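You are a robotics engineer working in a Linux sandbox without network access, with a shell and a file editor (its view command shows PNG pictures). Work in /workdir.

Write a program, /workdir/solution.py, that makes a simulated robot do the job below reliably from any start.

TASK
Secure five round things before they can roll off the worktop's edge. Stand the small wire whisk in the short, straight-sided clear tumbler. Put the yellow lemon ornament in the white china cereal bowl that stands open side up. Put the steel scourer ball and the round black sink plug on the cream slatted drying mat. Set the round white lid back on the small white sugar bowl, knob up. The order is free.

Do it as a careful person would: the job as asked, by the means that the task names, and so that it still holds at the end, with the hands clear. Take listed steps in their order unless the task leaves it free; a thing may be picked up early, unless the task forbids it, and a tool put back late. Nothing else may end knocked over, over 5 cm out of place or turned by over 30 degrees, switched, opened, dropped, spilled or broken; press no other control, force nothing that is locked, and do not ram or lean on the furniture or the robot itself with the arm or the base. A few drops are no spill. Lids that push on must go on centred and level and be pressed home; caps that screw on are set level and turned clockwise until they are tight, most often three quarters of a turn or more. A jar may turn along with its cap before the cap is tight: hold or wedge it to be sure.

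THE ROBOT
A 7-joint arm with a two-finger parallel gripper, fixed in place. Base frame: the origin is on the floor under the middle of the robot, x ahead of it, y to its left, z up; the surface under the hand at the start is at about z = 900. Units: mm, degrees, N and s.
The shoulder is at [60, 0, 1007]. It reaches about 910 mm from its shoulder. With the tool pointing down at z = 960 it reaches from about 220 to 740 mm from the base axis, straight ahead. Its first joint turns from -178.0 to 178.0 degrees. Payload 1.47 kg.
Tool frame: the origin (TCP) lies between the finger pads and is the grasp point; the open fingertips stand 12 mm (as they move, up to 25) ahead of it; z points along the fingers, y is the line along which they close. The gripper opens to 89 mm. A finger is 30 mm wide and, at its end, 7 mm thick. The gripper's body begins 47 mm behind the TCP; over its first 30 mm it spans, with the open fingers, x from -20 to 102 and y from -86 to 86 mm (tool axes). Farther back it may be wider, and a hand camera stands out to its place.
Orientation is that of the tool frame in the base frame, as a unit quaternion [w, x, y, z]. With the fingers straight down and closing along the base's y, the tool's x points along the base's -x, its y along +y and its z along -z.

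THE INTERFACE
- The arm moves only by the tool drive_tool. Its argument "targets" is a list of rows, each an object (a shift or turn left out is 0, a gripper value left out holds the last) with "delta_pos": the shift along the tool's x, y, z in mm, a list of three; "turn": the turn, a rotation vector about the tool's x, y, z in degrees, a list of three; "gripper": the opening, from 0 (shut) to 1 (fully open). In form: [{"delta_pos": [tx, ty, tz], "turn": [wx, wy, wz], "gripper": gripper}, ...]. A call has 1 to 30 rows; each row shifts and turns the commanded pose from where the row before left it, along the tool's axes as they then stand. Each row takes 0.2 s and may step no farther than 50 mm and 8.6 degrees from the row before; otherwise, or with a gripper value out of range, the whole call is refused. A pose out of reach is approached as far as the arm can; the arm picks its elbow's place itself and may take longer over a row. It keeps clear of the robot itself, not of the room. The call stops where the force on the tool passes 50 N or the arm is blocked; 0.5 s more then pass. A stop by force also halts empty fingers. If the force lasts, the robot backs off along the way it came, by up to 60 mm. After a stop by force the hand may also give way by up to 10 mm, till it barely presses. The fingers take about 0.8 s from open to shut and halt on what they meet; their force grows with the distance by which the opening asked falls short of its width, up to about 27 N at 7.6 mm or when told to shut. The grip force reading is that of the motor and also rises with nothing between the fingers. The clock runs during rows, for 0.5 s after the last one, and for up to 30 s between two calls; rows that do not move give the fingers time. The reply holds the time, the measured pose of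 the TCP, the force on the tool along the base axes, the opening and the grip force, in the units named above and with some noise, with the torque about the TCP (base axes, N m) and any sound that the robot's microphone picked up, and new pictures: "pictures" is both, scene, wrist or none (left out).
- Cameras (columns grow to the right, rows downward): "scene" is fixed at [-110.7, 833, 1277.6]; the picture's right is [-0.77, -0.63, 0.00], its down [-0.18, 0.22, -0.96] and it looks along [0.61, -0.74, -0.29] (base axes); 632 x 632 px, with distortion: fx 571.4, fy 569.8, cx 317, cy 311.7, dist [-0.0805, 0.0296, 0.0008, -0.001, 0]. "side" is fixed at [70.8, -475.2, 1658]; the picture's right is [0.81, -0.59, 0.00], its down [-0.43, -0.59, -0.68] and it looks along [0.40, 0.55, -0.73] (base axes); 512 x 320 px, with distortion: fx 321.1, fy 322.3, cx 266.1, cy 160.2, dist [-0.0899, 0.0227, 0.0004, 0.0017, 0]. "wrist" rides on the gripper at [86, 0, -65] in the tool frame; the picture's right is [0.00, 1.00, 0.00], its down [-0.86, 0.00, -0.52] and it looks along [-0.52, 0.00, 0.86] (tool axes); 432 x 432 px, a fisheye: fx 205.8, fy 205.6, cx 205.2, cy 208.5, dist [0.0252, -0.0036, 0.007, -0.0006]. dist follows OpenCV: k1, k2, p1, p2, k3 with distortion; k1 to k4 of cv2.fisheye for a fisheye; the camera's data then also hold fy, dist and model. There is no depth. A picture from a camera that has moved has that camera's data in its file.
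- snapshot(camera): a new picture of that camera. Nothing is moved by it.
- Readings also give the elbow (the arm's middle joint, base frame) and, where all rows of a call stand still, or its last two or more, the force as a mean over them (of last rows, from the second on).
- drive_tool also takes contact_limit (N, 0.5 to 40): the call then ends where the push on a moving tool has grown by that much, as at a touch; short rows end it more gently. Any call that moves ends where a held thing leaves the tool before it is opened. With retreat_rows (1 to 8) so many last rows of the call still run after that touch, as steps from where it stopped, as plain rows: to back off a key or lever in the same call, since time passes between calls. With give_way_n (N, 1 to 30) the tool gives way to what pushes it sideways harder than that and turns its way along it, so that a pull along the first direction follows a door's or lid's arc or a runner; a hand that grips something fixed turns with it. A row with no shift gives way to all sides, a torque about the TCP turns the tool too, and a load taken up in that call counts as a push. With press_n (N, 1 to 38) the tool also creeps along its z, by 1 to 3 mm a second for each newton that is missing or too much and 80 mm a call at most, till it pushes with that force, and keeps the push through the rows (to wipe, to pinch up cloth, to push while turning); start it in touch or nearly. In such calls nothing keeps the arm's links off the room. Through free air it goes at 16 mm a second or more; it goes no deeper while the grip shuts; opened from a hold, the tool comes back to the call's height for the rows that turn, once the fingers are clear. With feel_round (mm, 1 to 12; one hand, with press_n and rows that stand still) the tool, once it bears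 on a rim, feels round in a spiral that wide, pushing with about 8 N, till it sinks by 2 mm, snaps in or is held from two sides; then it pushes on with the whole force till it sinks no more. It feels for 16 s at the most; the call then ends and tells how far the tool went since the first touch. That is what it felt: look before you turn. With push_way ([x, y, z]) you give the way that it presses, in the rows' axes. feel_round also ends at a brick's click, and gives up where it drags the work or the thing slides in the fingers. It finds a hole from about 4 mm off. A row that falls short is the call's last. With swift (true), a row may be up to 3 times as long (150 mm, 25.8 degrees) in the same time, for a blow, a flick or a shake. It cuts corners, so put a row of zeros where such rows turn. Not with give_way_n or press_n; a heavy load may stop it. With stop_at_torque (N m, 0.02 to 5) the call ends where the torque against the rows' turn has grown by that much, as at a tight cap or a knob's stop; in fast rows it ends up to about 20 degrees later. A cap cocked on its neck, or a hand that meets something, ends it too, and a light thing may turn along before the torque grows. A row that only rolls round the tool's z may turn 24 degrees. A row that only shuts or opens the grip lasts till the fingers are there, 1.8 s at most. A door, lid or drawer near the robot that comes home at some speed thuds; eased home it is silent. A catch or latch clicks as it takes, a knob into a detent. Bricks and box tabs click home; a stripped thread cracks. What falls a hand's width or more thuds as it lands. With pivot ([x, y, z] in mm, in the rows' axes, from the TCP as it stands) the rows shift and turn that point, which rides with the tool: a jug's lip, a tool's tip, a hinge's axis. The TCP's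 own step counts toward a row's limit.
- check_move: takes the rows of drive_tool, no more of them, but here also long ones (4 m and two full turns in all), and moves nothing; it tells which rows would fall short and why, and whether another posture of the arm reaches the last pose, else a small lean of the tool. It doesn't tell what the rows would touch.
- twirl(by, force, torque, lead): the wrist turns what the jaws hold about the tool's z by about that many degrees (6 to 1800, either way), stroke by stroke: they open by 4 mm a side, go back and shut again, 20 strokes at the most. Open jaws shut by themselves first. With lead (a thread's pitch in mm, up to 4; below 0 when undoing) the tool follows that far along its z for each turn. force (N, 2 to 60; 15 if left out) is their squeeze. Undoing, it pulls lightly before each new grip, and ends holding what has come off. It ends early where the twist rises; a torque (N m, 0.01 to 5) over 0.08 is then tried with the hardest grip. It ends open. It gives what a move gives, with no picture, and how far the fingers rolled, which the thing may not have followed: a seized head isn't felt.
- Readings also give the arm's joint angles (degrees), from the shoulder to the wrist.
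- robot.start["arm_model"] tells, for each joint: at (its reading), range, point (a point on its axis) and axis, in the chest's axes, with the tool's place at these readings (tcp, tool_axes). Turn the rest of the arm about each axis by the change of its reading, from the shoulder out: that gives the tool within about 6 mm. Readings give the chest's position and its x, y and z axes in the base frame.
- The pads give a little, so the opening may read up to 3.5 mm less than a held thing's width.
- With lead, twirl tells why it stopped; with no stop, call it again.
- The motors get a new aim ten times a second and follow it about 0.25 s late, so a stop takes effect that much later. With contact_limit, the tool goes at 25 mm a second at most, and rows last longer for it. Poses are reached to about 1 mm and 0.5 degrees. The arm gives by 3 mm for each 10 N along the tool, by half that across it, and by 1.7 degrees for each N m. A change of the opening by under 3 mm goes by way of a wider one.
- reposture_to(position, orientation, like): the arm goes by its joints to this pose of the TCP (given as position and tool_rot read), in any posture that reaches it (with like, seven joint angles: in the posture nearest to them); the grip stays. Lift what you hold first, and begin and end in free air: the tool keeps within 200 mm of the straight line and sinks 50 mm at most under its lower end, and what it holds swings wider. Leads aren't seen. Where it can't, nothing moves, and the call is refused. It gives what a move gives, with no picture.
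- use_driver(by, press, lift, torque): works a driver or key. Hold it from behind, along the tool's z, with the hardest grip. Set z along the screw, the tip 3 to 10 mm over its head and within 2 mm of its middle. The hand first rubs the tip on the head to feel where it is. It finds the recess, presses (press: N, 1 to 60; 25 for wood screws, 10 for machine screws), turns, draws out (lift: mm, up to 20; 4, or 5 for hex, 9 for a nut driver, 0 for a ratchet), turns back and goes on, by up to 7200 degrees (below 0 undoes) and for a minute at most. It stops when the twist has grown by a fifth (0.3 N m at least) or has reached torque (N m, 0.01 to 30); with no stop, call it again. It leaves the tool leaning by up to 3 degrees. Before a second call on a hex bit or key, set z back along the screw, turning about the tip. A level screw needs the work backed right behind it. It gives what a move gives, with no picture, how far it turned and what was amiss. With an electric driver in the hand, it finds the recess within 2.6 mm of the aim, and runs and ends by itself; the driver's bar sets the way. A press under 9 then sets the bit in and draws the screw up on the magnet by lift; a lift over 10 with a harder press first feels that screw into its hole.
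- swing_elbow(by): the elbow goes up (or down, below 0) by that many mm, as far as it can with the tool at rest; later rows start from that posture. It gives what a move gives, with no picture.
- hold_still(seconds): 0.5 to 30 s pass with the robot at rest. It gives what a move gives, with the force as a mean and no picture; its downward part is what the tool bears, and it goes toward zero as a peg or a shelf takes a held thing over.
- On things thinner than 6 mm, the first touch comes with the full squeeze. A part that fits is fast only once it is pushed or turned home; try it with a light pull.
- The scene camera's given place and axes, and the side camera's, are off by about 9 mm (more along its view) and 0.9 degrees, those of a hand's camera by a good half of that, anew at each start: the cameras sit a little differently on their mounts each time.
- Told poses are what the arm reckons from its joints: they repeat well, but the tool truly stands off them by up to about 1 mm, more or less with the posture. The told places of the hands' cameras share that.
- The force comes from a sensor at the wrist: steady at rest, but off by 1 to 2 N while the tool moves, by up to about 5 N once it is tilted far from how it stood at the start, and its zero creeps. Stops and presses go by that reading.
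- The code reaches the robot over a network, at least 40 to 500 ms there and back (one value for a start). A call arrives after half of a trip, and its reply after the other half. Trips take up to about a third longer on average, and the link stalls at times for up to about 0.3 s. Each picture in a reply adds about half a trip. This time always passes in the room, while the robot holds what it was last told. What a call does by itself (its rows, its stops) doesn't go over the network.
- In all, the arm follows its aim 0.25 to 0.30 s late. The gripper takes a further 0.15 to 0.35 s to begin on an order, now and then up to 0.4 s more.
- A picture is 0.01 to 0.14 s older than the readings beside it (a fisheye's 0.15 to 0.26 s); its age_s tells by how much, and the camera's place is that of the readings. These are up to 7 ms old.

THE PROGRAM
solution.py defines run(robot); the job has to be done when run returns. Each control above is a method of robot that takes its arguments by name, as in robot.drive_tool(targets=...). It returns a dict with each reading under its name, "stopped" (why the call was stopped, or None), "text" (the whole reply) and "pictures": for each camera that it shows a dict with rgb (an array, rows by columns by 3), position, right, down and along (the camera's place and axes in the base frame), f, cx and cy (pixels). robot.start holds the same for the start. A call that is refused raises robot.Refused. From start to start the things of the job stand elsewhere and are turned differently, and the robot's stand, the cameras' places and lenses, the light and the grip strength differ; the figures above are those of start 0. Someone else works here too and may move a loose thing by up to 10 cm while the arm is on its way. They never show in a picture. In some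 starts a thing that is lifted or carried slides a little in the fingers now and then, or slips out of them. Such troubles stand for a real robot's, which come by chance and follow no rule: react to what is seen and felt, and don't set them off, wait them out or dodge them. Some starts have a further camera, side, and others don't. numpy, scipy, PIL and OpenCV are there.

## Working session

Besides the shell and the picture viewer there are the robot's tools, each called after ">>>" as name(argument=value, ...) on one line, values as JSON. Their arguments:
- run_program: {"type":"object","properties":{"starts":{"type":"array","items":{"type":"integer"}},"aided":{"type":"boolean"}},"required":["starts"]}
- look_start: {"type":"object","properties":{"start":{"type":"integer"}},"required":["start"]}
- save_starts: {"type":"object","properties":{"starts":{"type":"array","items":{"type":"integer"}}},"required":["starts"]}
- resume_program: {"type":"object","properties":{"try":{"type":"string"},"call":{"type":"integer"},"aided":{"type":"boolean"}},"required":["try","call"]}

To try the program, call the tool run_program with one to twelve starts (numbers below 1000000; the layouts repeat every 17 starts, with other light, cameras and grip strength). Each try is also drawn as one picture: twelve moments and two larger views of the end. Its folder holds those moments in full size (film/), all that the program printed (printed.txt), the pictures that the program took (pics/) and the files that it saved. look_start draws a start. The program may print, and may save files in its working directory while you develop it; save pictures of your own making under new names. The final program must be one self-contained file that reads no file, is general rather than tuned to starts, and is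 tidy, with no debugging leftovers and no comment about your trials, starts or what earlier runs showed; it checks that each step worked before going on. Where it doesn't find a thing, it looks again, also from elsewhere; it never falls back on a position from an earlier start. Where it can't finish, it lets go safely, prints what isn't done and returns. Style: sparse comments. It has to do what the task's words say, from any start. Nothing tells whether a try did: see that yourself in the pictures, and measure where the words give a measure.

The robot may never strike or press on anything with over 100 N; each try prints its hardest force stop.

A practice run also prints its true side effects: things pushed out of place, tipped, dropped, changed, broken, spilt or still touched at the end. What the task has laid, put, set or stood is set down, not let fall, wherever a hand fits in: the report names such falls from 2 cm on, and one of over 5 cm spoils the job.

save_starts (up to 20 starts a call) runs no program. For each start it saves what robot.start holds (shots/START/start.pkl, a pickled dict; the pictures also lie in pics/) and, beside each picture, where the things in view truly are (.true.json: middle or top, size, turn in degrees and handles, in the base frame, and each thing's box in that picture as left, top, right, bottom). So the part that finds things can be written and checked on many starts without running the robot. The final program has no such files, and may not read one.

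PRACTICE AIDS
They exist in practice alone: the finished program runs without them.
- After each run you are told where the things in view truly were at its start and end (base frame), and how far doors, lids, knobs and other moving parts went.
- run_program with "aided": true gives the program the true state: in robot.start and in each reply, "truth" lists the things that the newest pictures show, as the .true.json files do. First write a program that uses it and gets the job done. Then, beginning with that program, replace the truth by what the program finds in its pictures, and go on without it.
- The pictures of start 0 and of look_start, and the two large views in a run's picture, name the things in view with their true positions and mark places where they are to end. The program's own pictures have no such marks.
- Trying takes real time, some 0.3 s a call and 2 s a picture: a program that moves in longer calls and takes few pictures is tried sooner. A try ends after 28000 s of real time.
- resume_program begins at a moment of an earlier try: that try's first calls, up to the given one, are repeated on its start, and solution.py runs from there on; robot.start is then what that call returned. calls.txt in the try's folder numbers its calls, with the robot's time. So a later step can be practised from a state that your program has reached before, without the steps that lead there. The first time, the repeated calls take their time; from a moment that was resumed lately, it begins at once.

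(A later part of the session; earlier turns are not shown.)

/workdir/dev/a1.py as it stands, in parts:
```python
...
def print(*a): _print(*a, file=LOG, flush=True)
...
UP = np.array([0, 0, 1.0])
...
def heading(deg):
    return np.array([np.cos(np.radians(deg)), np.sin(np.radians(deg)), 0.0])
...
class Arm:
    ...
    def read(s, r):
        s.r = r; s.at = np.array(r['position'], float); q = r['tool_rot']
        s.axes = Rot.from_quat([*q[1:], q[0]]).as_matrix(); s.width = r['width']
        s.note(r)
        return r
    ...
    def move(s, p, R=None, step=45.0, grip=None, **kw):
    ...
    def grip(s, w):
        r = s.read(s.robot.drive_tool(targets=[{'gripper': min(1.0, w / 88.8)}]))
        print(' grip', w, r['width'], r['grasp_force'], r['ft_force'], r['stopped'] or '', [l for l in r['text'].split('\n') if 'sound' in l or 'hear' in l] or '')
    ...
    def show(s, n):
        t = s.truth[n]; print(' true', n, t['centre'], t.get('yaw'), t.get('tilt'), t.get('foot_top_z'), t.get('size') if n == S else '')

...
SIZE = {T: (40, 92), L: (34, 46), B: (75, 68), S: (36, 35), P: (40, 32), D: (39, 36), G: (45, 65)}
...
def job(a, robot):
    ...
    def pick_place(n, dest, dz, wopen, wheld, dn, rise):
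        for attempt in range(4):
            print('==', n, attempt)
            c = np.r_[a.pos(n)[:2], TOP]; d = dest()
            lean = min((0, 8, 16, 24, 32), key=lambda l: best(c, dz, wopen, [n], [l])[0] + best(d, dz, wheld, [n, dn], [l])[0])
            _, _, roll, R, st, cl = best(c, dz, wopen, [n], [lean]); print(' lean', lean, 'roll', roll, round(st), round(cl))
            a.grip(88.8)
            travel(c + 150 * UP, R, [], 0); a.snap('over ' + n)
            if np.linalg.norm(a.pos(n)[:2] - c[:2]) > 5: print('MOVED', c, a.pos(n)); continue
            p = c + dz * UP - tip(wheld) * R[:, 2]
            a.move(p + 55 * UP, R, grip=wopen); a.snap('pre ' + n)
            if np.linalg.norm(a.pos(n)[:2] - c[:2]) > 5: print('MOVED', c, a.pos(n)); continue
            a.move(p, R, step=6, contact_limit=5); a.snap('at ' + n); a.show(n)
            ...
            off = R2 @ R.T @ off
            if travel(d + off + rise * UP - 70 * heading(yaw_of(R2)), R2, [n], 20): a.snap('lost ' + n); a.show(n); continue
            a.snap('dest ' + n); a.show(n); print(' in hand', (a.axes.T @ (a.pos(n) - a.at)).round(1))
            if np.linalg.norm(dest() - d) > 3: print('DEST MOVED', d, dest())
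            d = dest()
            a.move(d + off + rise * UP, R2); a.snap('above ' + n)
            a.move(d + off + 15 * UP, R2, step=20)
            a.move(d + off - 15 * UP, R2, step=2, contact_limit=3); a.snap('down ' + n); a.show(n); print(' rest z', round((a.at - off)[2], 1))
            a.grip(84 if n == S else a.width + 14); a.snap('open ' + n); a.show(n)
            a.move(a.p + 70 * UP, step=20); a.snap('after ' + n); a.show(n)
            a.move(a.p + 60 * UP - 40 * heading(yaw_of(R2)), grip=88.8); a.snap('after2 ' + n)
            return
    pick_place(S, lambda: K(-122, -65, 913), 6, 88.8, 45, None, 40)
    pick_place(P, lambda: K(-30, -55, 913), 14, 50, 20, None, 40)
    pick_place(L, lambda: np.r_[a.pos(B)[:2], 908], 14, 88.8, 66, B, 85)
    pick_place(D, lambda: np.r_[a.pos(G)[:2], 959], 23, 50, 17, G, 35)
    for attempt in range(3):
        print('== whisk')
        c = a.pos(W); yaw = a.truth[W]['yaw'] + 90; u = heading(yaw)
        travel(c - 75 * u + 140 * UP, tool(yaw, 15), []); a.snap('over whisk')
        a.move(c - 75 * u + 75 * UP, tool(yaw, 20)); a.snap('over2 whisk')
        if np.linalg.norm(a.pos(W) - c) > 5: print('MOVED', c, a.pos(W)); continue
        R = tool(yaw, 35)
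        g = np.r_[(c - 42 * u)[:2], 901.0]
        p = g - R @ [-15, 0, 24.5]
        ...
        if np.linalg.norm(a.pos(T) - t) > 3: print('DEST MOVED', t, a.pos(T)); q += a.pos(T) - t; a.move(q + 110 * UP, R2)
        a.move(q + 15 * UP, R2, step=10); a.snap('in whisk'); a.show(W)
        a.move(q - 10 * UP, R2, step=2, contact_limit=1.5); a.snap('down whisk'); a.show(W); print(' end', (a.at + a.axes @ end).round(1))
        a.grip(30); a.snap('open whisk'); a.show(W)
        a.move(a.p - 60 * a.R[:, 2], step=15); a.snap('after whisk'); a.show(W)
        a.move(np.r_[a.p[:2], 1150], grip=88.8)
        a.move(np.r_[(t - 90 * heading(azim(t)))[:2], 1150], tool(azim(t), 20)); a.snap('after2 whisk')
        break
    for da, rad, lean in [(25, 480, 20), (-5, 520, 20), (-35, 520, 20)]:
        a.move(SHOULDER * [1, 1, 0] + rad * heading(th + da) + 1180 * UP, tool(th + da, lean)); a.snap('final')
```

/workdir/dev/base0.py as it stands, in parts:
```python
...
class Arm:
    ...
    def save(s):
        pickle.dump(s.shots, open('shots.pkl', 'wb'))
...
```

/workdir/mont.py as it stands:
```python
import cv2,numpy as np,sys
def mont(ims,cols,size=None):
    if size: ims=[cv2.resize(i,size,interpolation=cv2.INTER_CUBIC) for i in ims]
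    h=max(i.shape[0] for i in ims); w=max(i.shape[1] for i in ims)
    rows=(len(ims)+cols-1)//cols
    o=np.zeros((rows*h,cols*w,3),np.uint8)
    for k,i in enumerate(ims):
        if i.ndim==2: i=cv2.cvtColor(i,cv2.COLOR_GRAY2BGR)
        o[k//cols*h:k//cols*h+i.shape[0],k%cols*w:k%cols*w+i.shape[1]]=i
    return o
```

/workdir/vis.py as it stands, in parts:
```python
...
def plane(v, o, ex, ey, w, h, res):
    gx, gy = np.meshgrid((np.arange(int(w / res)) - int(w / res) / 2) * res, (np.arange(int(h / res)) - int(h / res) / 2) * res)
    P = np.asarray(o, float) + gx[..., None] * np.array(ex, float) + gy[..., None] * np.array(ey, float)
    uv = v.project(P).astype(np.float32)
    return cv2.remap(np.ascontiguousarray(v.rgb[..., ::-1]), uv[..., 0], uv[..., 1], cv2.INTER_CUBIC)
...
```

```bash
cd /workdir; for i in 1 2 3 4 5 6 7 8; do echo "#### $i"; sed 's/: the force on the tool changed.*//' runs/006_start$i/log.txt | grep -E 'MOVED|== .* [1-9]$|left|short|blocked|sound|slip|thud' | cut -c1-260; grep 'in hand' runs/006_start$i/log.txt | sed 's/ in hand//' | tr -s ' ' | tr '\n' ' '; echo; done; sed -n '/== sugar bowl lid/,/== whisk/p' runs/006_start8/log.txt | cut -c1-170
```

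```text
#### 1
MOVED [386. 231. 900.] [423. 277. 917.]
== steel scourer 1
 [-0.3 0.7 16.1]  [ 0.4 0.4 16.9]  [ 1.3 0.9 22.7]  [ 0.6 0.3 22.7]  [ 4.7 0.2 11.2]  [ 4.4 0.7 11.2]  [-0.5 0.2 28.3]  [-1.1 1.1 29. ]  [20.5 0.2 43.3]  [20.9 -1.3 43.2] 
#### 2
 [ 0.1 0.2 14.9]  [ 0.6 -0.1 15.5]  [ 0.4 -0.7 25. ]  [ 0.3 -0.2 24.4]  [ 2.7 -0.3 10.2]  [ 2.6 -0.6 10.5]  [ 0. -0.6 29.7]  [-0.6 -0.4 29.4]  [21.8 -0.3 44.3]  [21.5 -0.1 43.8] 
#### 3
 [-0.7 -0.7 16.8]  [-0.7 -0.8 17.8]  [ 0.1 -0.7 24.2]  [ 0.7 -0.9 24.3]  [ 3.4 -0.6 10.2]  [ 2.7 -0.9 9.7]  [-2.1 -0.8 28.8]  [-2.6 -0.8 29.9]  [21.8 -0.7 44.3]  [19.1 0.7 46.5] 
#### 4
 [ 0.1 -0.1 16.7]  [ 0.1 -0.1 15.8]  [ 1.4 0.4 25.7]  [ 0.5 -0.1 24.3]  [ 3.3 0.5 11. ]  [ 4. 0.8 10.5]  [-0.2 0.8 29.1]  [-0.6 0.7 29.4]  [22.3 0.7 44.6]  [22.6 -0.7 44. ] 
#### 5
 [-0.4 -0.8 17.5]  [-1.2 -1.2 17.9]  [ 0.4 -0.8 22.3]  [ 1. -1. 22.7]  [ 2.9 -0. 9.9]  [ 1.8 -0.6 10.1]  [-0.6 -0.8 29.6]  [-0.1 -1.4 29.2]  [22.1 -1.2 44.1]  [20.8 -0.1 45. ] 
#### 6
MOVED [380. -50. 900.] [ 380. -143.  917.]
== steel scourer 1
 [ 1.7 -0.3 17.8]  [ 3. 0.2 18.3]  [-1.4 -0. 25.5]  [-1.5 0.6 25.5]  [ 2.2 -0.1 10.6]  [ 1.9 0.7 10.6]  [-0.2 0.5 29.6]  [-0.5 -0.3 29.6]  [22.4 -0.4 44.3]  [22. -1. 43.9] 
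#### 7
 [-0.1 -0.3 15.1]  [-0.8 -0.6 15.4]  [-0.9 -0.3 26.3]  [-0.8 -0.3 25.7]  [ 2. -0.8 10. ]  [ 1.6 -1. 9.8]  [ 0.2 -0.8 28.5]  [ 0.3 -0.9 29. ]  [23. -0.8 43.5]  [22.2 -1.2 44. ] 
#### 8
 [ 0. -0.6 15.6]  [ 1. -0.7 16.3]  [-0.8 0.6 26.1]  [-1.4 0.6 26.2]  [ 5.1 -0.2 10.3]  [ 5.2 0.6 10.5]  [-2.4 1.1 31.9]  [-2.6 0.7 31.7]  [21.7 1.5 44.7]  [21.4 -0.9 44.8] 
== sugar bowl lid 0
 lean 32 roll 0 595 65
 grip 88.8 88.8 0.1 [-0.3, 1.4, -0.5]  
 go 190.7 [ 828.    42.  1071.9] err [1.  0.4 0.5] 0.3 F [-0.4, 0.7, -0.4] w 88.8 J [16, 41, -24, 55, 20, 53, -8]  
 go 191.9 [ 828.   42. 1050.] err [0.8 0.4 1. ] 0.3 F [-0.3, 1.1, 0.0] w 88.8 J [17, 40, -24, 60, 20, 49, -9]  
 go 195.2 [815.1  41.3 998.7] err [ 0.1  0.  -0.2] 0.2 F [-0.3, 0.9, -0.3] w 50.0 J [19, 37, -23, 74, 21, 39, -11]  
 go 199.7 [815.1  41.3 943.7] err [ 0.3  0.4 -0.7] 0.2 F [-0.1, 1.0, 0.1] w 50.0 J [18, 40, -21, 78, 23, 32, -13]  
 true sugar bowl lid [828.0, 42.0, 918.0] 70.0 0 [900.0, 936.0] 
 grip 0 19.6 27.8 [-0.9, 1.2, 3.1]  
 true sugar bowl lid [830.0, 41.0, 918.0] 70.0 0 [900.0, 936.0] 
 go 204.9 [ 815.1   41.3 1003.7] err [-0.1 -0.1 -0.6] 0.2 F [-0.1, 0.9, -0.9] w 19.6 J [20, 37, -24, 73, 22, 40, -11]  
 true sugar bowl lid [830.0, 41.0, 975.0] 70.0 0 [957.0, 994.0] 
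 in hand [-2.4  1.1 31.9]
 place roll 0 552 115
 go 208.2 [ 815.1   41.3 1040. ] err [ 0.7  0.2 -1.5] 0.1 F [-0.4, 1.1, -0.6] w 19.6 J [19, 37, -25, 68, 20, 45, -10]  
 go 211.0 [ 648.1  182.  1040. ] err [ 0.8 -0.9  0.7] 0.2 F [-0.1, 1.0, -0.8] w 19.6 J [40, 6, -24, 111, 4, 31, -3]  
 true sugar bowl lid [662.0, 185.0, 1012.0] 84.0 0 [994.0, 1031.0] 
 in hand [-2.6  0.7 31.7]
 go 214.6 [ 714.9  202.7 1040. ] err [-0.2  0.4 -0.2] 0.2 F [-0.6, 1.3, -0.5] w 19.6 J [35, 20, -21, 93, 12, 36, -7]  
 go 217.3 [ 714.9  202.7 1020. ] err [ 0.1 -0.2  1.2] 0.2 F [0.3, 1.4, 0.1] w 19.6 J [37, 21, -24, 95, 14, 33, -9]  
 go 219.8 [714.9 202.7 990. ] err [ 0.1 -0.2 20.9] 0.2 F [-0.7, 1.3, 0.7] w 19.6 J [37, 21, -23, 96, 15, 32, -9] stopped in row 8: the force on the tool changed by as muc
 true sugar bowl lid [729.0, 206.0, 983.0] 84.0 0 [965.0, 1001.0] 
 rest z 964.9
 grip 33.6 33.6 0.1 [-0.5, 1.0, 0.3]  
 true sugar bowl lid [728.0, 206.0, 980.0] 83.0 6 [957.0, 1003.0] 
 go 226.1 [ 715.   202.5 1080.9] err [ 0.  -0.2 -0.1] 0.2 F [-0.2, 1.2, -0.5] w 33.6 J [37, 19, -24, 88, 12, 42, -7]  
 true sugar bowl lid [728.0, 206.0, 980.0] 83.0 6 [957.0, 1003.0] 
 go 229.5 [ 676.8  190.6 1140.9] err [-0.2  0.4 -0.4] 0.4 F [-0.5, 1.1, -0.2] w 88.8 J [39, 10, -25, 89, 6, 49, -4]  
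== whisk
```

```bash
cd /workdir; python3 - <<'E'
s=open('dev/a1.py').read()
i=s.index("    pick_place(S,"); j=s.index("    for attempt in range(3):"); k=s.index("    for da, rad, lean in [(25, 480")
pp=s[i:j].split('\n')
s=s[:i]+s[j:k]+"    SIZE[T] = (75, 230)\n"+'\n'.join([pp[3],pp[2],pp[1],pp[0]])+'\n'+s[k:]
s=s.replace("SIZE[T] = (75, 230)","SIZE[T] = (65, 230)")
s=s.replace("            d = dest()\n            a.move(d + off + rise","            d = dest() + (3 * heading(np.random.uniform(0, 360)) if n == D else 0)\n            a.move(d + off + rise")
s=s.replace("            a.grip(84 if n == S","""            if n == D and (a.at - off)[2] > 961:
                a.show(G)
                r = a.read(robot.drive_tool(targets=[{}] * 3, press_n=5, feel_round=5, push_way=(a.R.T @ -UP).tolist())); a.p, a.R = a.at, a.axes
                print('FEEL', r['time_s'], r['ft_force'], r['stopped'], round((a.at - off)[2], 1)); a.show(n); a.show(G)
            a.grip(84 if n == S""")
open('dev/a2.py','w').write(s)
E
cp dev/a2.py solution.py
```

```text
(no output)
```

>>> run_program(starts=[9,10,11,12,13,14,15,16], aided=true)

```text
start 9: the program ran to its end; ended at 233 s after 154 calls; force stops 0; side effects: none; picture: runs/007_start9/film.png
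truly, at the start (base frame, mm): mini whisk middle [477.0, 157.0, 908.0], turned -87.0 degrees; tumbler middle [800.0, -110.0, 946.0], turned -19.0 degrees; lemon ornament middle [476.0, -39.0, 923.0], turned -152.0 degrees; dirty bowl top [652.0, -166.0, 908.0], turned -172.0 degrees; steel scourer middle [333.0, -103.0, 917.0], turned 85.0 degrees; drying mat top [590.0, 300.0, 914.0], turned -90.0 degrees; sink plug middle [370.0, -200.0, 916.0], turned -90.0 degrees; sugar bowl lid middle [511.0, -248.0, 918.0], turned 84.0 degrees; sugar bowl middle [421.0, -438.0, 932.0], turned 145.0 degrees; mat slat middle [432.0, 324.0, 907.0], turned to 1.6 degrees (shut 0.0, open 178.0); mat slat middle [487.0, 324.0, 907.0], turned to 1.6 degrees (shut 0.0, open 178.0); tulip glass middle [554.0, 381.0, 980.0], turned -90.0 degrees; mat slat middle [542.0, 324.0, 908.0], turned to 0.1 degrees (shut 0.0, open 178.0)
truly, at the end (base frame, mm): mini whisk middle [825.0, -107.0, 982.0], turned 97.0 degrees; tumbler middle [800.0, -110.0, 946.0], turned -19.0 degrees; lemon ornament middle [652.0, -165.0, 931.0], turned -177.0 degrees; dirty bowl top [652.0, -166.0, 908.0], turned -172.0 degrees; steel scourer middle [468.0, 236.0, 930.0]; drying mat top [590.0, 300.0, 914.0], turned -90.0 degrees; sink plug middle [560.0, 245.0, 929.0], turned 29.0 degrees; sugar bowl lid middle [422.0, -437.0, 976.0], turned 61.0 degrees; sugar bowl middle [421.0, -437.0, 932.0], turned 144.0 degrees; cereal bowl middle [652.0, -166.0, 934.0], turned -172.0 degrees; side plate middle [670.0, -465.0, 910.0], turned -90.0 degrees; mug middle [620.0, -635.0, 947.0], turned -150.0 degrees; bottle cap middle [780.0, 26.0, 1096.0], turned -90.0 degrees
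truly, parts that move: mat slat turns from 0 (shut) to 178 (open) degrees: 1.6 at the start, 1.6 to 1.6 on the way, 1.6 at the end; mat slat turns from 0 (shut) to 178 (open) degrees: 1.6 at the start, 1.6 to 1.6 on the way, 1.6 at the end; mat slat turns from 0 (shut) to 178 (open) degrees: 0.1 at the start, 0 to 0.1 on the way, 0 at the end; mat slat turns from 0 (shut) to 178 (open) degrees: -0.1 at the start, -0.1 to -0 on the way, -0 at the end; pull spout slides from 0 (shut) to 5 (open) mm: -0 at the start, -0 to -0 on the way, -0 at the end; spray bottle trigger turns from 0 (shut) to 20 (open) degrees: -0 at the start, -0 to -0 on the way, -0 at the end; mat slat turns from 0 (shut) to 178 (open) degrees: -0.1 at the start, -0.1 to -0.1 on the way, -0.1 at the end; mat slat turns from 0 (shut) to 178 (open) degrees: 1.6 at the start, 1.6 to 1.6 on the way, 1.6 at the end

start 10: the program ran to its end; ended at 229 s after 156 calls; force stops 0; side effects: none; picture: runs/007_start10/film.png
truly, at the start (base frame, mm): mini whisk middle [191.0, 555.0, 908.0], turned -42.0 degrees; tumbler middle [374.0, 432.0, 946.0], turned -37.0 degrees; lemon ornament middle [338.0, 533.0, 923.0], turned -132.0 degrees; dirty bowl top [653.0, 502.0, 908.0], turned -22.0 degrees; steel scourer middle [279.0, 282.0, 917.0], turned 62.0 degrees; drying mat top [169.0, 735.0, 914.0], turned -45.0 degrees; sink plug middle [521.0, 63.0, 916.0], turned 106.0 degrees; sugar bowl lid middle [589.0, 188.0, 918.0], turned 44.0 degrees; sugar bowl middle [487.0, 326.0, 932.0], turned -124.0 degrees
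truly, at the end (base frame, mm): mini whisk middle [350.0, 439.0, 983.0], turned -109.0 degrees; tumbler middle [374.0, 432.0, 946.0], turned -37.0 degrees; lemon ornament middle [652.0, 502.0, 931.0], turned -79.0 degrees; dirty bowl top [653.0, 502.0, 908.0], turned -21.0 degrees; steel scourer middle [128.0, 604.0, 930.0]; drying mat top [169.0, 735.0, 914.0], turned -45.0 degrees; sink plug middle [187.0, 676.0, 929.0], turned -139.0 degrees; sugar bowl lid middle [486.0, 326.0, 976.0], turned 56.0 degrees; sugar bowl middle [485.0, 325.0, 932.0], turned -125.0 degrees; mug middle [852.0, 96.0, 947.0], turned -105.0 degrees; side plate middle [767.0, 251.0, 910.0], turned -45.0 degrees
truly, parts that move: mat slat turns from 0 (shut) to 178 (open) degrees: 1.6 at the start, 1.6 to 1.6 on the way, 1.6 at the end; mat slat turns from 0 (shut) to 178 (open) degrees: 1.6 at the start, 1.6 to 1.6 on the way, 1.6 at the end; mat slat turns from 0 (shut) to 178 (open) degrees: 0.1 at the start, 0 to 0.1 on the way, 0 at the end; pull spout slides from 0 (shut) to 5 (open) mm: -0 at the start, -0 to -0 on the way, -0 at the end; spray bottle trigger turns from 0 (shut) to 20 (open) degrees: -0 at the start, -0 to -0 on the way, -0 at the end; mat slat turns from 0 (shut) to 178 (open) degrees: 0.1 at the start, 0.1 to 1.6 on the way, 1.6 at the end; mat slat turns from 0 (shut) to 178 (open) degrees: -0.1 at the start, -0.1 to -0 on the way, -0 at the end; start button slides from 0 (shut) to 2 (open) mm: -0 at the start, -0 to -0 on the way, -0 at the end

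start 11: the program ran to its end; ended at 223 s after 155 calls; force stops 0; side effects: none; picture: runs/007_start11/film.png
truly, at the start (base frame, mm): mini whisk middle [261.0, 484.0, 908.0], turned -42.0 degrees; tumbler middle [477.0, 513.0, 946.0], turned -163.0 degrees; lemon ornament middle [322.0, 246.0, 923.0], turned -114.0 degrees; dirty bowl top [621.0, 405.0, 908.0], turned -104.0 degrees; steel scourer middle [456.0, 315.0, 917.0], turned 81.0 degrees; drying mat top [240.0, 665.0, 914.0], turned -45.0 degrees; sink plug middle [427.0, 106.0, 916.0], turned 177.0 degrees; sugar bowl lid middle [655.0, 14.0, 918.0], turned 129.0 degrees; sugar bowl middle [603.0, 176.0, 932.0], turned -154.0 degrees
truly, at the end (base frame, mm): mini whisk middle [475.0, 538.0, 982.0], turned -175.0 degrees; tumbler middle [477.0, 513.0, 946.0], turned -163.0 degrees; lemon ornament middle [621.0, 406.0, 931.0], turned -122.0 degrees; dirty bowl top [620.0, 405.0, 908.0], turned -104.0 degrees; steel scourer middle [201.0, 533.0, 930.0]; drying mat top [240.0, 665.0, 914.0], turned -45.0 degrees; sink plug middle [257.0, 605.0, 929.0], turned -82.0 degrees; sugar bowl lid middle [604.0, 177.0, 976.0], turned 152.0 degrees; sugar bowl middle [604.0, 176.0, 932.0], turned -148.0 degrees; side plate middle [838.0, 181.0, 910.0], turned -45.0 degrees; cereal bowl middle [620.0, 405.0, 934.0], turned -104.0 degrees; mug middle [923.0, 25.0, 947.0], turned -105.0 degrees
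truly, parts that move: mat slat turns from 0 (shut) to 178 (open) degrees: 1.6 at the start, -0.1 to 1.6 on the way, 1.6 at the end; mat slat turns from 0 (shut) to 178 (open) degrees: 1.6 at the start, 1.6 to 1.6 on the way, 1.6 at the end; mat slat turns from 0 (shut) to 178 (open) degrees: 1.6 at the start, 1.6 to 1.6 on the way, 1.6 at the end; mat slat turns from 0 (shut) to 178 (open) degrees: 0.1 at the start, 0 to 0.1 on the way, 0 at the end; mat slat turns from 0 (shut) to 178 (open) degrees: -0.1 at the start, -0.1 to -0 on the way, -0 at the end; pull spout slides from 0 (shut) to 5 (open) mm: -0 at the start, -0 to -0 on the way, -0 at the end; cutlery drawer slides from 0 (shut) to 420 (open) mm: 0 at the start, 0 to 0 on the way, 0 at the end

start 12: the program ran to its end; ended at 227 s after 155 calls; force stops 0; side effects: none; picture: runs/007_start12/film.png
truly, at the start (base frame, mm): mini whisk middle [297.0, 449.0, 908.0], turned -42.0 degrees; tumbler middle [489.0, 381.0, 946.0], turned -156.0 degrees; lemon ornament middle [384.0, 227.0, 923.0], turned 144.0 degrees; dirty bowl top [721.0, 405.0, 908.0], turned 53.0 degrees; steel scourer middle [580.0, 193.0, 917.0], turned -27.0 degrees; drying mat top [276.0, 629.0, 914.0], turned -45.0 degrees; sink plug middle [671.0, 99.0, 916.0], turned 35.0 degrees; sugar bowl lid middle [472.0, 88.0, 918.0], turned -172.0 degrees; sugar bowl middle [723.0, -24.0, 932.0], turned -27.0 degrees; mat slat middle [147.0, 534.0, 907.0], turned to 1.6 degrees (shut 0.0, open 178.0); mat slat middle [185.0, 573.0, 907.0], turned to 1.6 degrees (shut 0.0, open 178.0)
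truly, at the end (base frame, mm): mini whisk middle [474.0, 401.0, 982.0], turned -141.0 degrees; tumbler middle [489.0, 381.0, 946.0], turned -156.0 degrees; lemon ornament middle [720.0, 405.0, 931.0], turned 139.0 degrees; dirty bowl top [721.0, 404.0, 908.0], turned 53.0 degrees; steel scourer middle [236.0, 498.0, 930.0]; drying mat top [276.0, 629.0, 914.0], turned -45.0 degrees; sink plug middle [293.0, 569.0, 929.0], turned 138.0 degrees; sugar bowl lid middle [721.0, -25.0, 976.0], turned 173.0 degrees; sugar bowl middle [722.0, -25.0, 932.0], turned -28.0 degrees; side plate middle [873.0, 145.0, 910.0], turned -45.0 degrees; cereal bowl middle [721.0, 404.0, 934.0], turned 53.0 degrees
truly, parts that move: mat slat turns from 0 (shut) to 178 (open) degrees: 1.6 at the start, 1.6 to 1.6 on the way, 1.6 at the end; mat slat turns from 0 (shut) to 178 (open) degrees: 1.6 at the start, 1.6 to 1.6 on the way, 1.6 at the end; mat slat turns from 0 (shut) to 178 (open) degrees: 0.1 at the start, 0 to 0.1 on the way, 0 at the end; mat slat turns from 0 (shut) to 178 (open) degrees: -0.1 at the start, -0.1 to -0 on the way, -0 at the end; pull spout slides from 0 (shut) to 5 (open) mm: -0 at the start, -0 to -0 on the way, -0 at the end; mat slat turns from 0 (shut) to 178 (open) degrees: 0.1 at the start, 0.1 to 0.1 on the way, 0.1 at the end

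start 13: the program ran to its end; ended at 286 s after 155 calls; force stops 0; side effects: none; picture: runs/007_start13/film.png
truly, at the start (base frame, mm): mini whisk middle [332.0, 484.0, 908.0], turned -42.0 degrees; tumbler middle [449.0, 412.0, 946.0], turned 67.0 degrees; lemon ornament middle [370.0, 291.0, 923.0], turned 51.0 degrees; dirty bowl top [760.0, 397.0, 908.0], turned -121.0 degrees; steel scourer middle [571.0, 269.0, 917.0], turned 24.0 degrees; drying mat top [311.0, 665.0, 914.0], turned -45.0 degrees; sink plug middle [461.0, 143.0, 916.0], turned -21.0 degrees; sugar bowl lid middle [728.0, -76.0, 918.0], turned 28.0 degrees; sugar bowl middle [627.0, 103.0, 932.0], turned -47.0 degrees
truly, at the end (base frame, mm): mini whisk middle [428.0, 427.0, 982.0], turned -128.0 degrees; tumbler middle [449.0, 412.0, 946.0], turned 67.0 degrees; lemon ornament middle [759.0, 399.0, 931.0], turned 80.0 degrees; dirty bowl top [759.0, 397.0, 908.0], turned -121.0 degrees; steel scourer middle [271.0, 532.0, 930.0]; drying mat top [311.0, 665.0, 914.0], turned -45.0 degrees; sink plug middle [329.0, 606.0, 929.0], turned 86.0 degrees; sugar bowl lid middle [628.0, 102.0, 976.0], turned 45.0 degrees; sugar bowl middle [627.0, 103.0, 932.0], turned -47.0 degrees; cereal bowl middle [759.0, 397.0, 934.0], turned -121.0 degrees; side plate middle [909.0, 180.0, 910.0], turned -45.0 degrees
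truly, parts that move: mat slat turns from 0 (shut) to 178 (open) degrees: 1.6 at the start, 1.6 to 1.6 on the way, 1.6 at the end; mat slat turns from 0 (shut) to 178 (open) degrees: 1.6 at the start, 1.6 to 1.6 on the way, 1.6 at the end; mat slat turns from 0 (shut) to 178 (open) degrees: 0.1 at the start, 0 to 0.1 on the way, 0 at the end; pull spout slides from 0 (shut) to 5 (open) mm: -0 at the start, -0 to -0 on the way, -0 at the end; mat slat turns from 0 (shut) to 178 (open) degrees: 0.1 at the start, 0.1 to 0.1 on the way, 0.1 at the end; mat slat turns from 0 (shut) to 178 (open) degrees: -0.1 at the start, -0.1 to -0 on the way, -0 at the end; start button slides from 0 (shut) to 2 (open) mm: -0 at the start, -0 to -0 on the way, -0 at the end; power button slides from 0 (shut) to 2 (open) mm: -0 at the start, -0 to -0 on the way, -0 at the end

start 14: the program ran to its end; ended at 287 s after 156 calls; force stops 0; side effects: none; picture: runs/007_start14/film.png
truly, at the start (base frame, mm): mini whisk middle [261.0, 484.0, 908.0], turned -42.0 degrees; tumbler middle [433.0, 372.0, 946.0], turned 62.0 degrees; lemon ornament middle [276.0, 283.0, 923.0], turned 48.0 degrees; dirty bowl top [688.0, 458.0, 908.0], turned -164.0 degrees; steel scourer middle [505.0, 296.0, 917.0], turned -52.0 degrees; drying mat top [240.0, 665.0, 914.0], turned -45.0 degrees; sink plug middle [491.0, 45.0, 916.0], turned -53.0 degrees; sugar bowl lid middle [668.0, -63.0, 918.0], turned -20.0 degrees; sugar bowl middle [587.0, 123.0, 932.0], turned -15.0 degrees
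truly, at the end (base frame, mm): mini whisk middle [411.0, 385.0, 983.0], turned -122.0 degrees; tumbler middle [433.0, 372.0, 946.0], turned 62.0 degrees; lemon ornament middle [688.0, 458.0, 931.0], turned 30.0 degrees; dirty bowl top [687.0, 458.0, 908.0], turned -164.0 degrees; steel scourer middle [200.0, 534.0, 930.0]; drying mat top [240.0, 665.0, 914.0], turned -45.0 degrees; sink plug middle [256.0, 605.0, 929.0], turned 60.0 degrees; sugar bowl lid middle [587.0, 123.0, 976.0], turned -1.0 degrees; sugar bowl middle [586.0, 123.0, 932.0], turned -17.0 degrees; side plate middle [838.0, 181.0, 910.0], turned -45.0 degrees; mug middle [923.0, 25.0, 947.0], turned -105.0 degrees
truly, parts that move: mat slat turns from 0 (shut) to 178 (open) degrees: 1.6 at the start, 1.6 to 1.6 on the way, 1.6 at the end; mat slat turns from 0 (shut) to 178 (open) degrees: 1.6 at the start, 1.6 to 1.6 on the way, 1.6 at the end; mat slat turns from 0 (shut) to 178 (open) degrees: 0.1 at the start, 0 to 0.1 on the way, 0 at the end; mat slat turns from 0 (shut) to 178 (open) degrees: -0.1 at the start, -0.1 to -0 on the way, -0 at the end; pull spout slides from 0 (shut) to 5 (open) mm: -0 at the start, -0 to -0 on the way, -0 at the end; mat slat turns from 0 (shut) to 178 (open) degrees: 0.1 at the start, 0.1 to 0.1 on the way, 0.1 at the end; cutlery drawer slides from 0 (shut) to 420 (open) mm: 0 at the start, 0 to 0 on the way, 0 at the end; spray bottle trigger turns from 0 (shut) to 20 (open) degrees: -0 at the start, -0 to -0 on the way, -0 at the end

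start 15: the program ran to its end; ended at 227 s after 156 calls; force stops 0; side effects: none; picture: runs/007_start15/film.png
truly, at the start (base frame, mm): mini whisk middle [477.0, 207.0, 908.0], turned -87.0 degrees; tumbler middle [596.0, -9.0, 946.0], turned -90.0 degrees; lemon ornament middle [418.0, 74.0, 923.0], turned 157.0 degrees; dirty bowl top [764.0, -130.0, 908.0], turned -20.0 degrees; steel scourer middle [490.0, -51.0, 917.0], turned 83.0 degrees; drying mat top [590.0, 350.0, 914.0], turned -90.0 degrees; sink plug middle [377.0, -65.0, 916.0], turned 121.0 degrees; sugar bowl lid middle [355.0, -362.0, 918.0], turned -85.0 degrees; sugar bowl middle [510.0, -230.0, 932.0], turned -90.0 degrees; bottle cap middle [780.0, 76.0, 1096.0], turned -90.0 degrees
truly, at the end (base frame, mm): mini whisk middle [591.0, 15.0, 983.0], turned -166.0 degrees; tumbler middle [596.0, -9.0, 946.0], turned -90.0 degrees; lemon ornament middle [765.0, -131.0, 931.0], turned 136.0 degrees; dirty bowl top [764.0, -130.0, 908.0], turned -20.0 degrees; steel scourer middle [466.0, 288.0, 930.0]; drying mat top [590.0, 350.0, 914.0], turned -90.0 degrees; sink plug middle [560.0, 296.0, 929.0], turned -154.0 degrees; sugar bowl lid middle [512.0, -232.0, 976.0], turned -66.0 degrees; sugar bowl middle [511.0, -231.0, 932.0], turned -89.0 degrees; side plate middle [670.0, -415.0, 910.0], turned -90.0 degrees; mug middle [620.0, -585.0, 947.0], turned -150.0 degrees; cereal bowl middle [764.0, -130.0, 934.0], turned -20.0 degrees
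truly, parts that move: mat slat turns from 0 (shut) to 178 (open) degrees: 1.6 at the start, 1.6 to 1.6 on the way, 1.6 at the end; mat slat turns from 0 (shut) to 178 (open) degrees: 1.6 at the start, 1.6 to 1.6 on the way, 1.6 at the end; mat slat turns from 0 (shut) to 178 (open) degrees: 0.1 at the start, 0 to 0.1 on the way, 0 at the end; mat slat turns from 0 (shut) to 178 (open) degrees: -0.1 at the start, -0.1 to -0 on the way, -0 at the end; pull spout slides from 0 (shut) to 5 (open) mm: -0 at the start, -0 to -0 on the way, -0 at the end; spray bottle trigger turns from 0 (shut) to 20 (open) degrees: -0 at the start, -0 to -0 on the way, -0 at the end; mat slat turns from 0 (shut) to 178 (open) degrees: -0.1 at the start, -0.1 to 1.6 on the way, 1.6 at the end; cutlery drawer slides from 0 (shut) to 420 (open) mm: 0 at the start, 0 to 0 on the way, 0 at the end

start 16: the program ran to its end; ended at 233 s after 156 calls; force stops 0; side effects: none; picture: runs/007_start16/film.png
truly, at the start (base frame, mm): mini whisk middle [261.0, 555.0, 908.0], turned -42.0 degrees; tumbler middle [386.0, 547.0, 946.0], turned -130.0 degrees; lemon ornament middle [508.0, 358.0, 923.0], turned 45.0 degrees; dirty bowl top [652.0, 464.0, 908.0], turned 12.0 degrees; steel scourer middle [375.0, 304.0, 917.0], turned -45.0 degrees; drying mat top [240.0, 735.0, 914.0], turned -45.0 degrees; sink plug middle [438.0, 226.0, 916.0], turned -45.0 degrees; sugar bowl lid middle [600.0, 17.0, 918.0], turned -53.0 degrees; sugar bowl middle [634.0, 223.0, 932.0], turned -142.0 degrees
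truly, at the end (base frame, mm): mini whisk middle [380.0, 573.0, 983.0], turned -172.0 degrees; tumbler middle [386.0, 548.0, 946.0], turned -130.0 degrees; lemon ornament middle [652.0, 463.0, 931.0], turned 44.0 degrees; dirty bowl top [652.0, 464.0, 908.0], turned 12.0 degrees; steel scourer middle [200.0, 603.0, 930.0]; drying mat top [240.0, 735.0, 914.0], turned -45.0 degrees; sink plug middle [258.0, 677.0, 929.0], turned 28.0 degrees; sugar bowl lid middle [633.0, 224.0, 976.0], turned -30.0 degrees; sugar bowl middle [634.0, 224.0, 932.0], turned -143.0 degrees; side plate middle [838.0, 251.0, 910.0], turned -45.0 degrees; mug middle [923.0, 96.0, 947.0], turned -105.0 degrees
truly, parts that move: mat slat turns from 0 (shut) to 178 (open) degrees: 1.6 at the start, 1.6 to 1.6 on the way, 1.6 at the end; mat slat turns from 0 (shut) to 178 (open) degrees: 1.6 at the start, 1.6 to 1.6 on the way, 1.6 at the end; mat slat turns from 0 (shut) to 178 (open) degrees: 0.1 at the start, 0 to 0.1 on the way, 0 at the end; pull spout slides from 0 (shut) to 5 (open) mm: -0 at the start, -0 to -0 on the way, -0 at the end; mat slat turns from 0 (shut) to 178 (open) degrees: -0.1 at the start, -0.1 to -0 on the way, -0 at the end; start button slides from 0 (shut) to 2 (open) mm: -0 at the start, -0 to -0 on the way, -0 at the end; power button slides from 0 (shut) to 2 (open) mm: -0 at the start, -0 to -0 on the way, -0 at the end; mat slat turns from 0 (shut) to 178 (open) degrees: 0.1 at the start, 0.1 to 1.6 on the way, 1.6 at the end
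```

```bash
cd /workdir; for i in 9 10 11 12 13 14 15 16; do echo "#### $i"; sed 's/: the force on the tool changed.*//' runs/007_start$i/log.txt | grep -E 'MOVED|== .* [1-9]$|left|short|blocked|sound|slip|thud|FEEL' | cut -c1-300; grep 'in hand' runs/007_start$i/log.txt | sed 's/ in hand//' | tr -s ' ' | tr '\n' ' '; echo; done
```

```text
#### 9
FEEL 106.6 [-0.4, 0.0, 0.5] stopped in row 3: it sank and bears again, or is held from two sides; the commanded pose is now the measured one 958.0
 [22.2 0.3 43.9]  [22.4 -0.1 44.6]  [ 0.3 -0.4 29.6]  [-0.2 -0.7 29.3]  [ 0.1 -0.5 9.8]  [-0.5 -0.4 9.5]  [ 1. -0.3 24.8]  [ 0.8 -0.2 24.7]  [-0. -0.8 16.2]  [-0. -0.4 16.1] 
#### 10
FEEL 101.7 [-0.6, 0.1, 0.7] stopped in row 3: it sank and bears again, or is held from two sides; the commanded pose is now the measured one 957.8
 [21.5 -0.3 44.2]  [22.1 0.5 44.3]  [ 0.1 0.5 29.7]  [-0.9 0.4 29.7]  [ 5.2 0.4 11. ]  [ 4.3 -0. 11.2]  [-0.4 0.6 26.7]  [-0.1 0.2 26.5]  [-0.6 0.3 16.7]  [-0.6 0.4 16.7] 
#### 11
FEEL 104.2 [0.9, -0.2, 0.1] stopped in row 3: it sank and bears again, or is held from two sides; the commanded pose is now the measured one 958.6
 [22.9 -0.3 44.1]  [22. -0.1 45.3]  [-0.4 -0.5 29.7]  [-0.4 -0.6 29.9]  [ 3.4 -0.1 11. ]  [ 2.6 -0.4 11.5]  [-0.2 -0.5 24.5]  [ 0.4 -0.3 24.7]  [-1. -0. 17.]  [-0.9 -0.5 17. ] 
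#### 12
 [22.1 -0.7 43.9]  [22.4 -0.6 44.4]  [-1.5 -0.1 28.8]  [-1.5 -0.9 29.6]  [ 5.1 0.1 11.5]  [ 4.5 -0.6 11.2]  [ 0.6 -0.5 23. ]  [ 0.9 -0.1 22.8]  [ 0.4 -0.3 17. ]  [ 0.6 -0.9 17.2] 
#### 13
 [22.5 -0.1 44.7]  [21.1 0.3 44.2]  [-0.8 -1. 28.9]  [-0.5 -0.7 29.1]  [ 4.6 -0. 10.4]  [ 4.6 -1.6 12.2]  [-0.4 -0.6 26.4]  [-0.6 -0. 25.9]  [-1.3 -0.4 16.7]  [-1.6 -0. 17.6] 
#### 14
FEEL 120.8 [0.2, -0.5, 0.1] stopped in row 3: it sank and bears again, or is held from two sides; the commanded pose is now the measured one 957.7
 [22.2 -0.4 44.7]  [21.9 0.3 45. ]  [ 0.4 -0.8 29.7]  [ 0.6 -0.6 28.9]  [ 4.2 -1.2 10.8]  [ 4.5 -0.6 11.2]  [ 0.4 -0.5 24.6]  [ 0.7 -1.5 26. ]  [ 0.8 -0.2 14.2]  [ 1.2 -0.5 14.5] 
#### 15
FEEL 100.8 [-0.1, 0.3, 0.5] stopped in row 3: it sank and bears again, or is held from two sides; the commanded pose is now the measured one 961.0
 [23. 0.2 43.7]  [20. -0.8 46.3]  [-0.1 0.7 32.3]  [-0.4 0.3 31.8]  [ 2.6 0.1 10.1]  [ 2.9 0.6 12.1]  [-0.3 0.2 25.9]  [-0.2 0.4 26.2]  [ 0.6 -0. 15.3]  [ 1.3 -0.6 16.2] 
#### 16
FEEL 108.7 [0.6, 0.3, -0.3] stopped in row 3: it sank and bears again, or is held from two sides; the commanded pose is now the measured one 958.7
 [21.2 0. 44.5]  [22. 0.6 45. ]  [-1.9 -0.2 28.9]  [-1.4 -0.1 28.7]  [ 3.3 -0.5 11.6]  [ 4. -0.5 11.2]  [ 1. -0.3 24.7]  [ 1.5 0.1 25.3]  [-1.7 -0.5 16. ]  [-1.6 -0.2 16.4] 
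```

```bash
cd /workdir; cat > dev/p_view.py <<'E'
import cv2
import numpy as np
from scipy import ndimage
from scipy.optimize import least_squares
from scipy.spatial.transform import Rotation as Rot

TOP = 900.0
UP = np.array([0.0, 0.0, 1.0])
SHOULDER = np.array([60.0, 0.0, 1007.0])
CAMERA = np.array([86.0, 0.0, -64.0])
OPEN = 88.8


# ---------------------------------------------------------------- geometry

def heading(deg):
    a = np.radians(deg)
    return np.stack([np.cos(a), np.sin(a), np.zeros_like(a)], -1)


def bearing(v):
    return float(np.degrees(np.arctan2(v[1], v[0])))


def wrap(deg):
    return (deg + 180) % 360 - 180


def at_height(p, z):
    return np.array([p[0], p[1], z], float)


def apart(p, q):
    return float(np.hypot(p[0] - q[0], p[1] - q[1]))


def fingertip(width):
    """How far the fingertips stand ahead of the TCP at an opening."""
    return float(np.interp(width, [0, 22, 36, 53, 76, 89], [24, 24.5, 23.7, 21.7, 16.4, 11.5]))


def square(centre, half, res, z, yaw=0.0):
    """A level grid of points; columns run along yaw, rows to the left of it."""
    nx, ny = (np.ceil(np.broadcast_to(half, 2) / res)).astype(int)
    u = np.arange(-nx, nx + 1)[None, :, None] * res * heading(yaw)
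    v = np.arange(-ny, ny + 1)[:, None, None] * res * heading(yaw + 90)
    return at_height(centre, z) + u + v


def blur(image, sigma):
    return cv2.GaussianBlur(image, (0, 0), sigma)


# ---------------------------------------------------------------- hand camera

class View:
    """One fisheye picture. mount corrects the camera's seat (mm, degrees, in its own axes)."""

    def __init__(self, picture, tcp, axes, width, mount):
        self.told_at = np.array(picture['position'], float)
        u, _, vt = np.linalg.svd(np.stack([picture['right'], picture['down'], picture['along']], 1))
        self.told_axes = u @ vt
        self.f = np.array([picture['f'], picture.get('fy', picture['f'])], float)
        self.c = np.array([picture['cx'], picture['cy']], float)
        self.k = np.array(picture['dist'], float)
        self.tcp, self.tool_axes, self.width = tcp, axes, width
        self.log = np.log(np.asarray(picture['rgb'], np.float32) + 8)
        self.seat(mount)
        seen = self.log[self.mask > 0]
        pale = seen[seen.min(1) >= np.percentile(seen.min(1), 70)]
        self.log -= np.median(pale, 0)
        self.grey = self.log.mean(2)

    def pose(self, mount):
        turn = Rot.from_rotvec(mount[3:], degrees=True).as_matrix()
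        return self.told_at + self.told_axes @ mount[:3], self.told_axes @ turn

    def seat(self, mount):
        """Places the camera and masks what the lens's rim and the hand hide."""
        self.at, self.axes = self.pose(mount)
        rows, cols = np.indices(self.log.shape[:2])
        u, v = (cols - self.c[0]) / self.f[0], (rows - self.c[1]) / self.f[1]
        self.mask = ((np.hypot(u, v) < 1.07) & (v < 0.74 - 0.16 * u * u)).astype(np.uint8)
        hand = np.zeros_like(self.mask)
        w, t = self.width / 2, fingertip(self.width)
        for side in (-1, 1):
            levels = [(t, w, w + 7), (t - 14, w, w + 12), (t - 36, w - 2, w + 14), (t - 52, w - 6, w + 28),
                      (-55, 0.5 * w, w + 48)]
            for pair in zip(levels, levels[1:]):
                box = np.array([(x, side * y, z) for z, *ys in pair for y in ys for x in (-17, 17)])
                corners = self.project(self.tcp + box @ self.tool_axes.T)
                cv2.fillConvexPoly(hand, cv2.convexHull(corners.astype(np.int32)), 1)
        margin = 7 if np.any(mount) else 31
        self.mask[cv2.dilate(hand, np.ones((margin, margin), np.uint8)) > 0] = 0

    def project(self, points):
        d = (np.asarray(points) - self.at) @ self.axes
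        r = np.hypot(d[..., 0], d[..., 1]) + 1e-9
        t = np.arctan2(r, d[..., 2])
        return self.c + self.f * d[..., :2] * (t * self.bulge(t) / r)[..., None]

    def bulge(self, t):
        t2, k = t * t, self.k
        return 1 + t2 * (k[0] + t2 * (k[1] + t2 * (k[2] + t2 * k[3])))

    def rays(self, pixels):
        """Unit directions of pixels in the camera's own axes."""
        q = (np.asarray(pixels, float) - self.c) / self.f
        r = np.hypot(q[..., 0], q[..., 1]) + 1e-9
        t = r
        for _ in range(6):
            t = r / self.bulge(t)
        return np.concatenate([q * (np.sin(t) / r)[..., None], np.cos(t)[..., None]], -1)

    def sample(self, points, image=None):
        """The picture's values at a 2-D array of points, and where they are in sight."""
        uv = self.project(points).astype(np.float32)
        values = cv2.remap(self.grey if image is None else image, uv, None, cv2.INTER_LINEAR)
        return values, cv2.remap(self.mask, uv, None, cv2.INTER_NEAREST) > 0

    def slant(self, points):
        """The tangent of the angle between the line of sight and the vertical."""
        d = np.asarray(points) - self.at
        return np.hypot(d[..., 0], d[..., 1]) / np.maximum(-d[..., 2], 1)

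    def pixel(self, point):
        """The size of a pixel at a point, in mm."""
        return float(np.linalg.norm(point - self.at) / self.f[0])


def speckle(view, points):
    grey, seen = view.sample(points)
    return np.clip(blur(grey, 0.8) - blur(grey, 3), -0.04, 0.04), seen & (view.slant(points) < 1.3)


def match_speckle(a, b, reach):
    """Pairs of rays, one from each view, that meet the same patch of the worktop."""
    res = (max(a.at[2], b.at[2]) - TOP) / 260
    points = square((a.at + b.at) / 2, 200 * res, res, TOP)
    (first, seen_a), (second, seen_b) = speckle(a, points), speckle(b, points)
    seen = seen_a & seen_b
    w, s = 15, int(reach / res) + 2
    pairs = []
    for y in range(w + s, len(points) - w - s, 26):
        for x in range(w + s, len(points) - w - s, 26):
            patch = np.s_[y - w:y + w + 1, x - w:x + w + 1]
            if not seen[patch].all():
                continue
            around = second[y - w - s:y + w + s + 1, x - w - s:x + w + s + 1]
            c = cv2.matchTemplate(around, first[patch], cv2.TM_CCOEFF_NORMED)
            _, best, _, (i, j) = cv2.minMaxLoc(c)
            rest = c.copy()
            rest[max(0, j - 3):j + 4, max(0, i - 3):i + 4] = 0
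            if best > 0.4 and rest.max() < 0.7 * best and 0 < i < 2 * s and 0 < j < 2 * s:
                shift = [i - s + summit(c[j, i - 1:i + 2]), j - s + summit(c[j - 1:j + 2, i]), 0]
                pairs.append([points[y, x], points[y, x] + res * np.array(shift)])
    if len(pairs) < 4:
        return None
    pairs = np.array(pairs)
    return a.rays(a.project(pairs[:, 0])), b.rays(b.project(pairs[:, 1]))


def summit(three):
    bend = three[0] - 2 * three[1] + three[2]
    return float(0.5 * (three[0] - three[2]) / bend) if bend < 0 else 0.0


def calibrate(views):
    """Finds the seat of the camera at which all views agree about the worktop's speckle."""
    mount = np.zeros(6)
    for reach in (28, 5):
        pairs = [(a, b, match_speckle(a, b, reach)) for i, a in enumerate(views) for b in views[:i]
                 if apart(a.at, b.at) < 1.2 * (a.at[2] - TOP)]
        pairs = [pair for pair in pairs if pair[2]]

        def hits(view, rays, trial):
            at, axes = view.pose(trial)
            d = rays @ axes.T
            return at[:2] + d[:, :2] * ((TOP - at[2]) / d[:, 2:])

        def misses(trial):
            gaps = [(hits(a, ra, trial) - hits(b, rb, trial)).ravel() for a, b, (ra, rb) in pairs]
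            return np.concatenate(gaps + [trial[:3] / 5, trial[3:] / 0.5])

        for scale in (3.0, 0.7):
            mount = least_squares(misses, mount, loss='cauchy', f_scale=scale).x
        for view in views:
            view.seat(mount)
    return mount, int((np.abs(misses(mount)) < 1).sum()) // 2
E
cat > data.py <<'E'
import pickle,os,sys,time
from vis import *
from p_view import *
RUNS={0:'runs/005_start0',**{i:f'runs/006_start{i}' for i in range(1,9)},**{i:f'runs/007_start{i}' for i in range(9,17)}}
if os.path.exists('moreruns.txt'):
    for l in open('moreruns.txt'):
        k,p=l.split(); RUNS[int(k)]=p
N=dict(whisk='mini whisk',tumbler='tumbler',lemon='lemon ornament',bowl='dirty bowl',scourer='steel scourer',plug='sink plug',lid='sugar bowl lid',sugar='sugar bowl',mat='drying mat')
def mk(s,m):
    v=View(s['pic'],s['p'],s['R'],s['width'],m); v.rgb=s['pic']['rgb']; v.tag=s['tag']; v.truth=s['truth']; return v
def load(i,tags=None):
    S=pickle.load(open(RUNS[i]+'/shots.pkl','rb')); f=RUNS[i]+'/mount.npy'
    if not os.path.exists(f):
        V=[mk(s,np.zeros(6)) for s in S if s['tag'] in('start','first','survey')]
        t=time.time(); m,n=calibrate(V); print(i,m,n,round(time.time()-t,1)); np.save(f,m)
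    m=np.load(f)
    return [mk(s,m) for s in S if tags is None or any(s['tag'].startswith(t) for t in tags)]
def tp(v,n):
    t=v.truth[N[n]]; return np.array(t.get('centre',t.get('top')),float)
E
cat > t3.py <<'E'
from data import *
ims=[];ms=[]
for i in range(17):
    V=load(i)
    S=[v for v in V if v.tag=='survey']
    for n,z in (('lid',908),):
        c=at_height(tp(S[-1],n),z)
        for v in sorted(S,key=lambda v:v.slant(c))[:3]+[v for v in V if v.tag in('pre sugar bowl lid',)][-1:]:
            ims.append(plane(v,c,(0,-1,0),(-1,0,0),140,140,1.0))
    if i in (0,3,8):
        for t in ('survey','pre sink plug','at whisk','at lemon ornament'):
            v=[v for v in V if v.tag==t][0]; im=v.rgb[...,::-1].copy(); im[...,2][v.mask==0]=120; ms.append(cv2.resize(im,(300,300)))
a=mont(ims,12); b=mont(ms,6)
cv2.imwrite('v/a.png',np.vstack([np.pad(a,((0,0),(0,b.shape[1]-a.shape[1]),(0,0))),b]))
E
python3 t3.py
```

```text
0 [ 5.9   4.15  8.49  0.37 -0.09  0.1 ] 1202 5.5
1 [ 5.97  0.38  4.51  0.22  0.28 -0.68] 912 5.4
2 [-2.13 -4.66  2.89 -0.3   0.64 -0.68] 1116 4.5
3 [  2.63  -2.97 -15.63  -0.19  -0.13  -0.17] 1047 5.2
4 [ 0.51 -0.54  2.46  0.18  0.16 -0.39] 1701 5.2
5 [-1.06  5.26 -0.8   0.34 -0.49  0.56] 1439 4.3
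6 [ 1.34 -0.77  0.96 -0.2   0.17 -0.42] 1565 4.6
7 [-0.9  -3.16  3.42  0.25 -0.5   0.77] 1625 4.7
8 [ 0.59 -1.79  7.27 -0.51 -0.23 -1.04] 944 5.1
9 [ 1.77 -1.2  -5.84  0.06  0.01 -0.2 ] 1148 4.3
10 [ 6.41 -1.14 -6.46  0.05 -0.32 -0.28] 1486 4.4
11 [ 0.24  2.71  7.65  0.15 -0.1  -0.28] 1437 3.1
12 [ 1.76  1.24 -3.61  0.08  0.35 -0.07] 1367 3.1
13 [ -1.08   0.49 -11.8    0.1   -0.11   0.23] 1185 3.9
14 [ 7.24  1.58 -7.55 -0.07  0.54 -0.15] 1382 3.0
15 [ 3.55 -4.27 -8.88 -0.03  0.38 -0.02] 1478 4.5
16 [1.06 5.61 6.24 0.18 0.19 0.32] 1369 4.7
```

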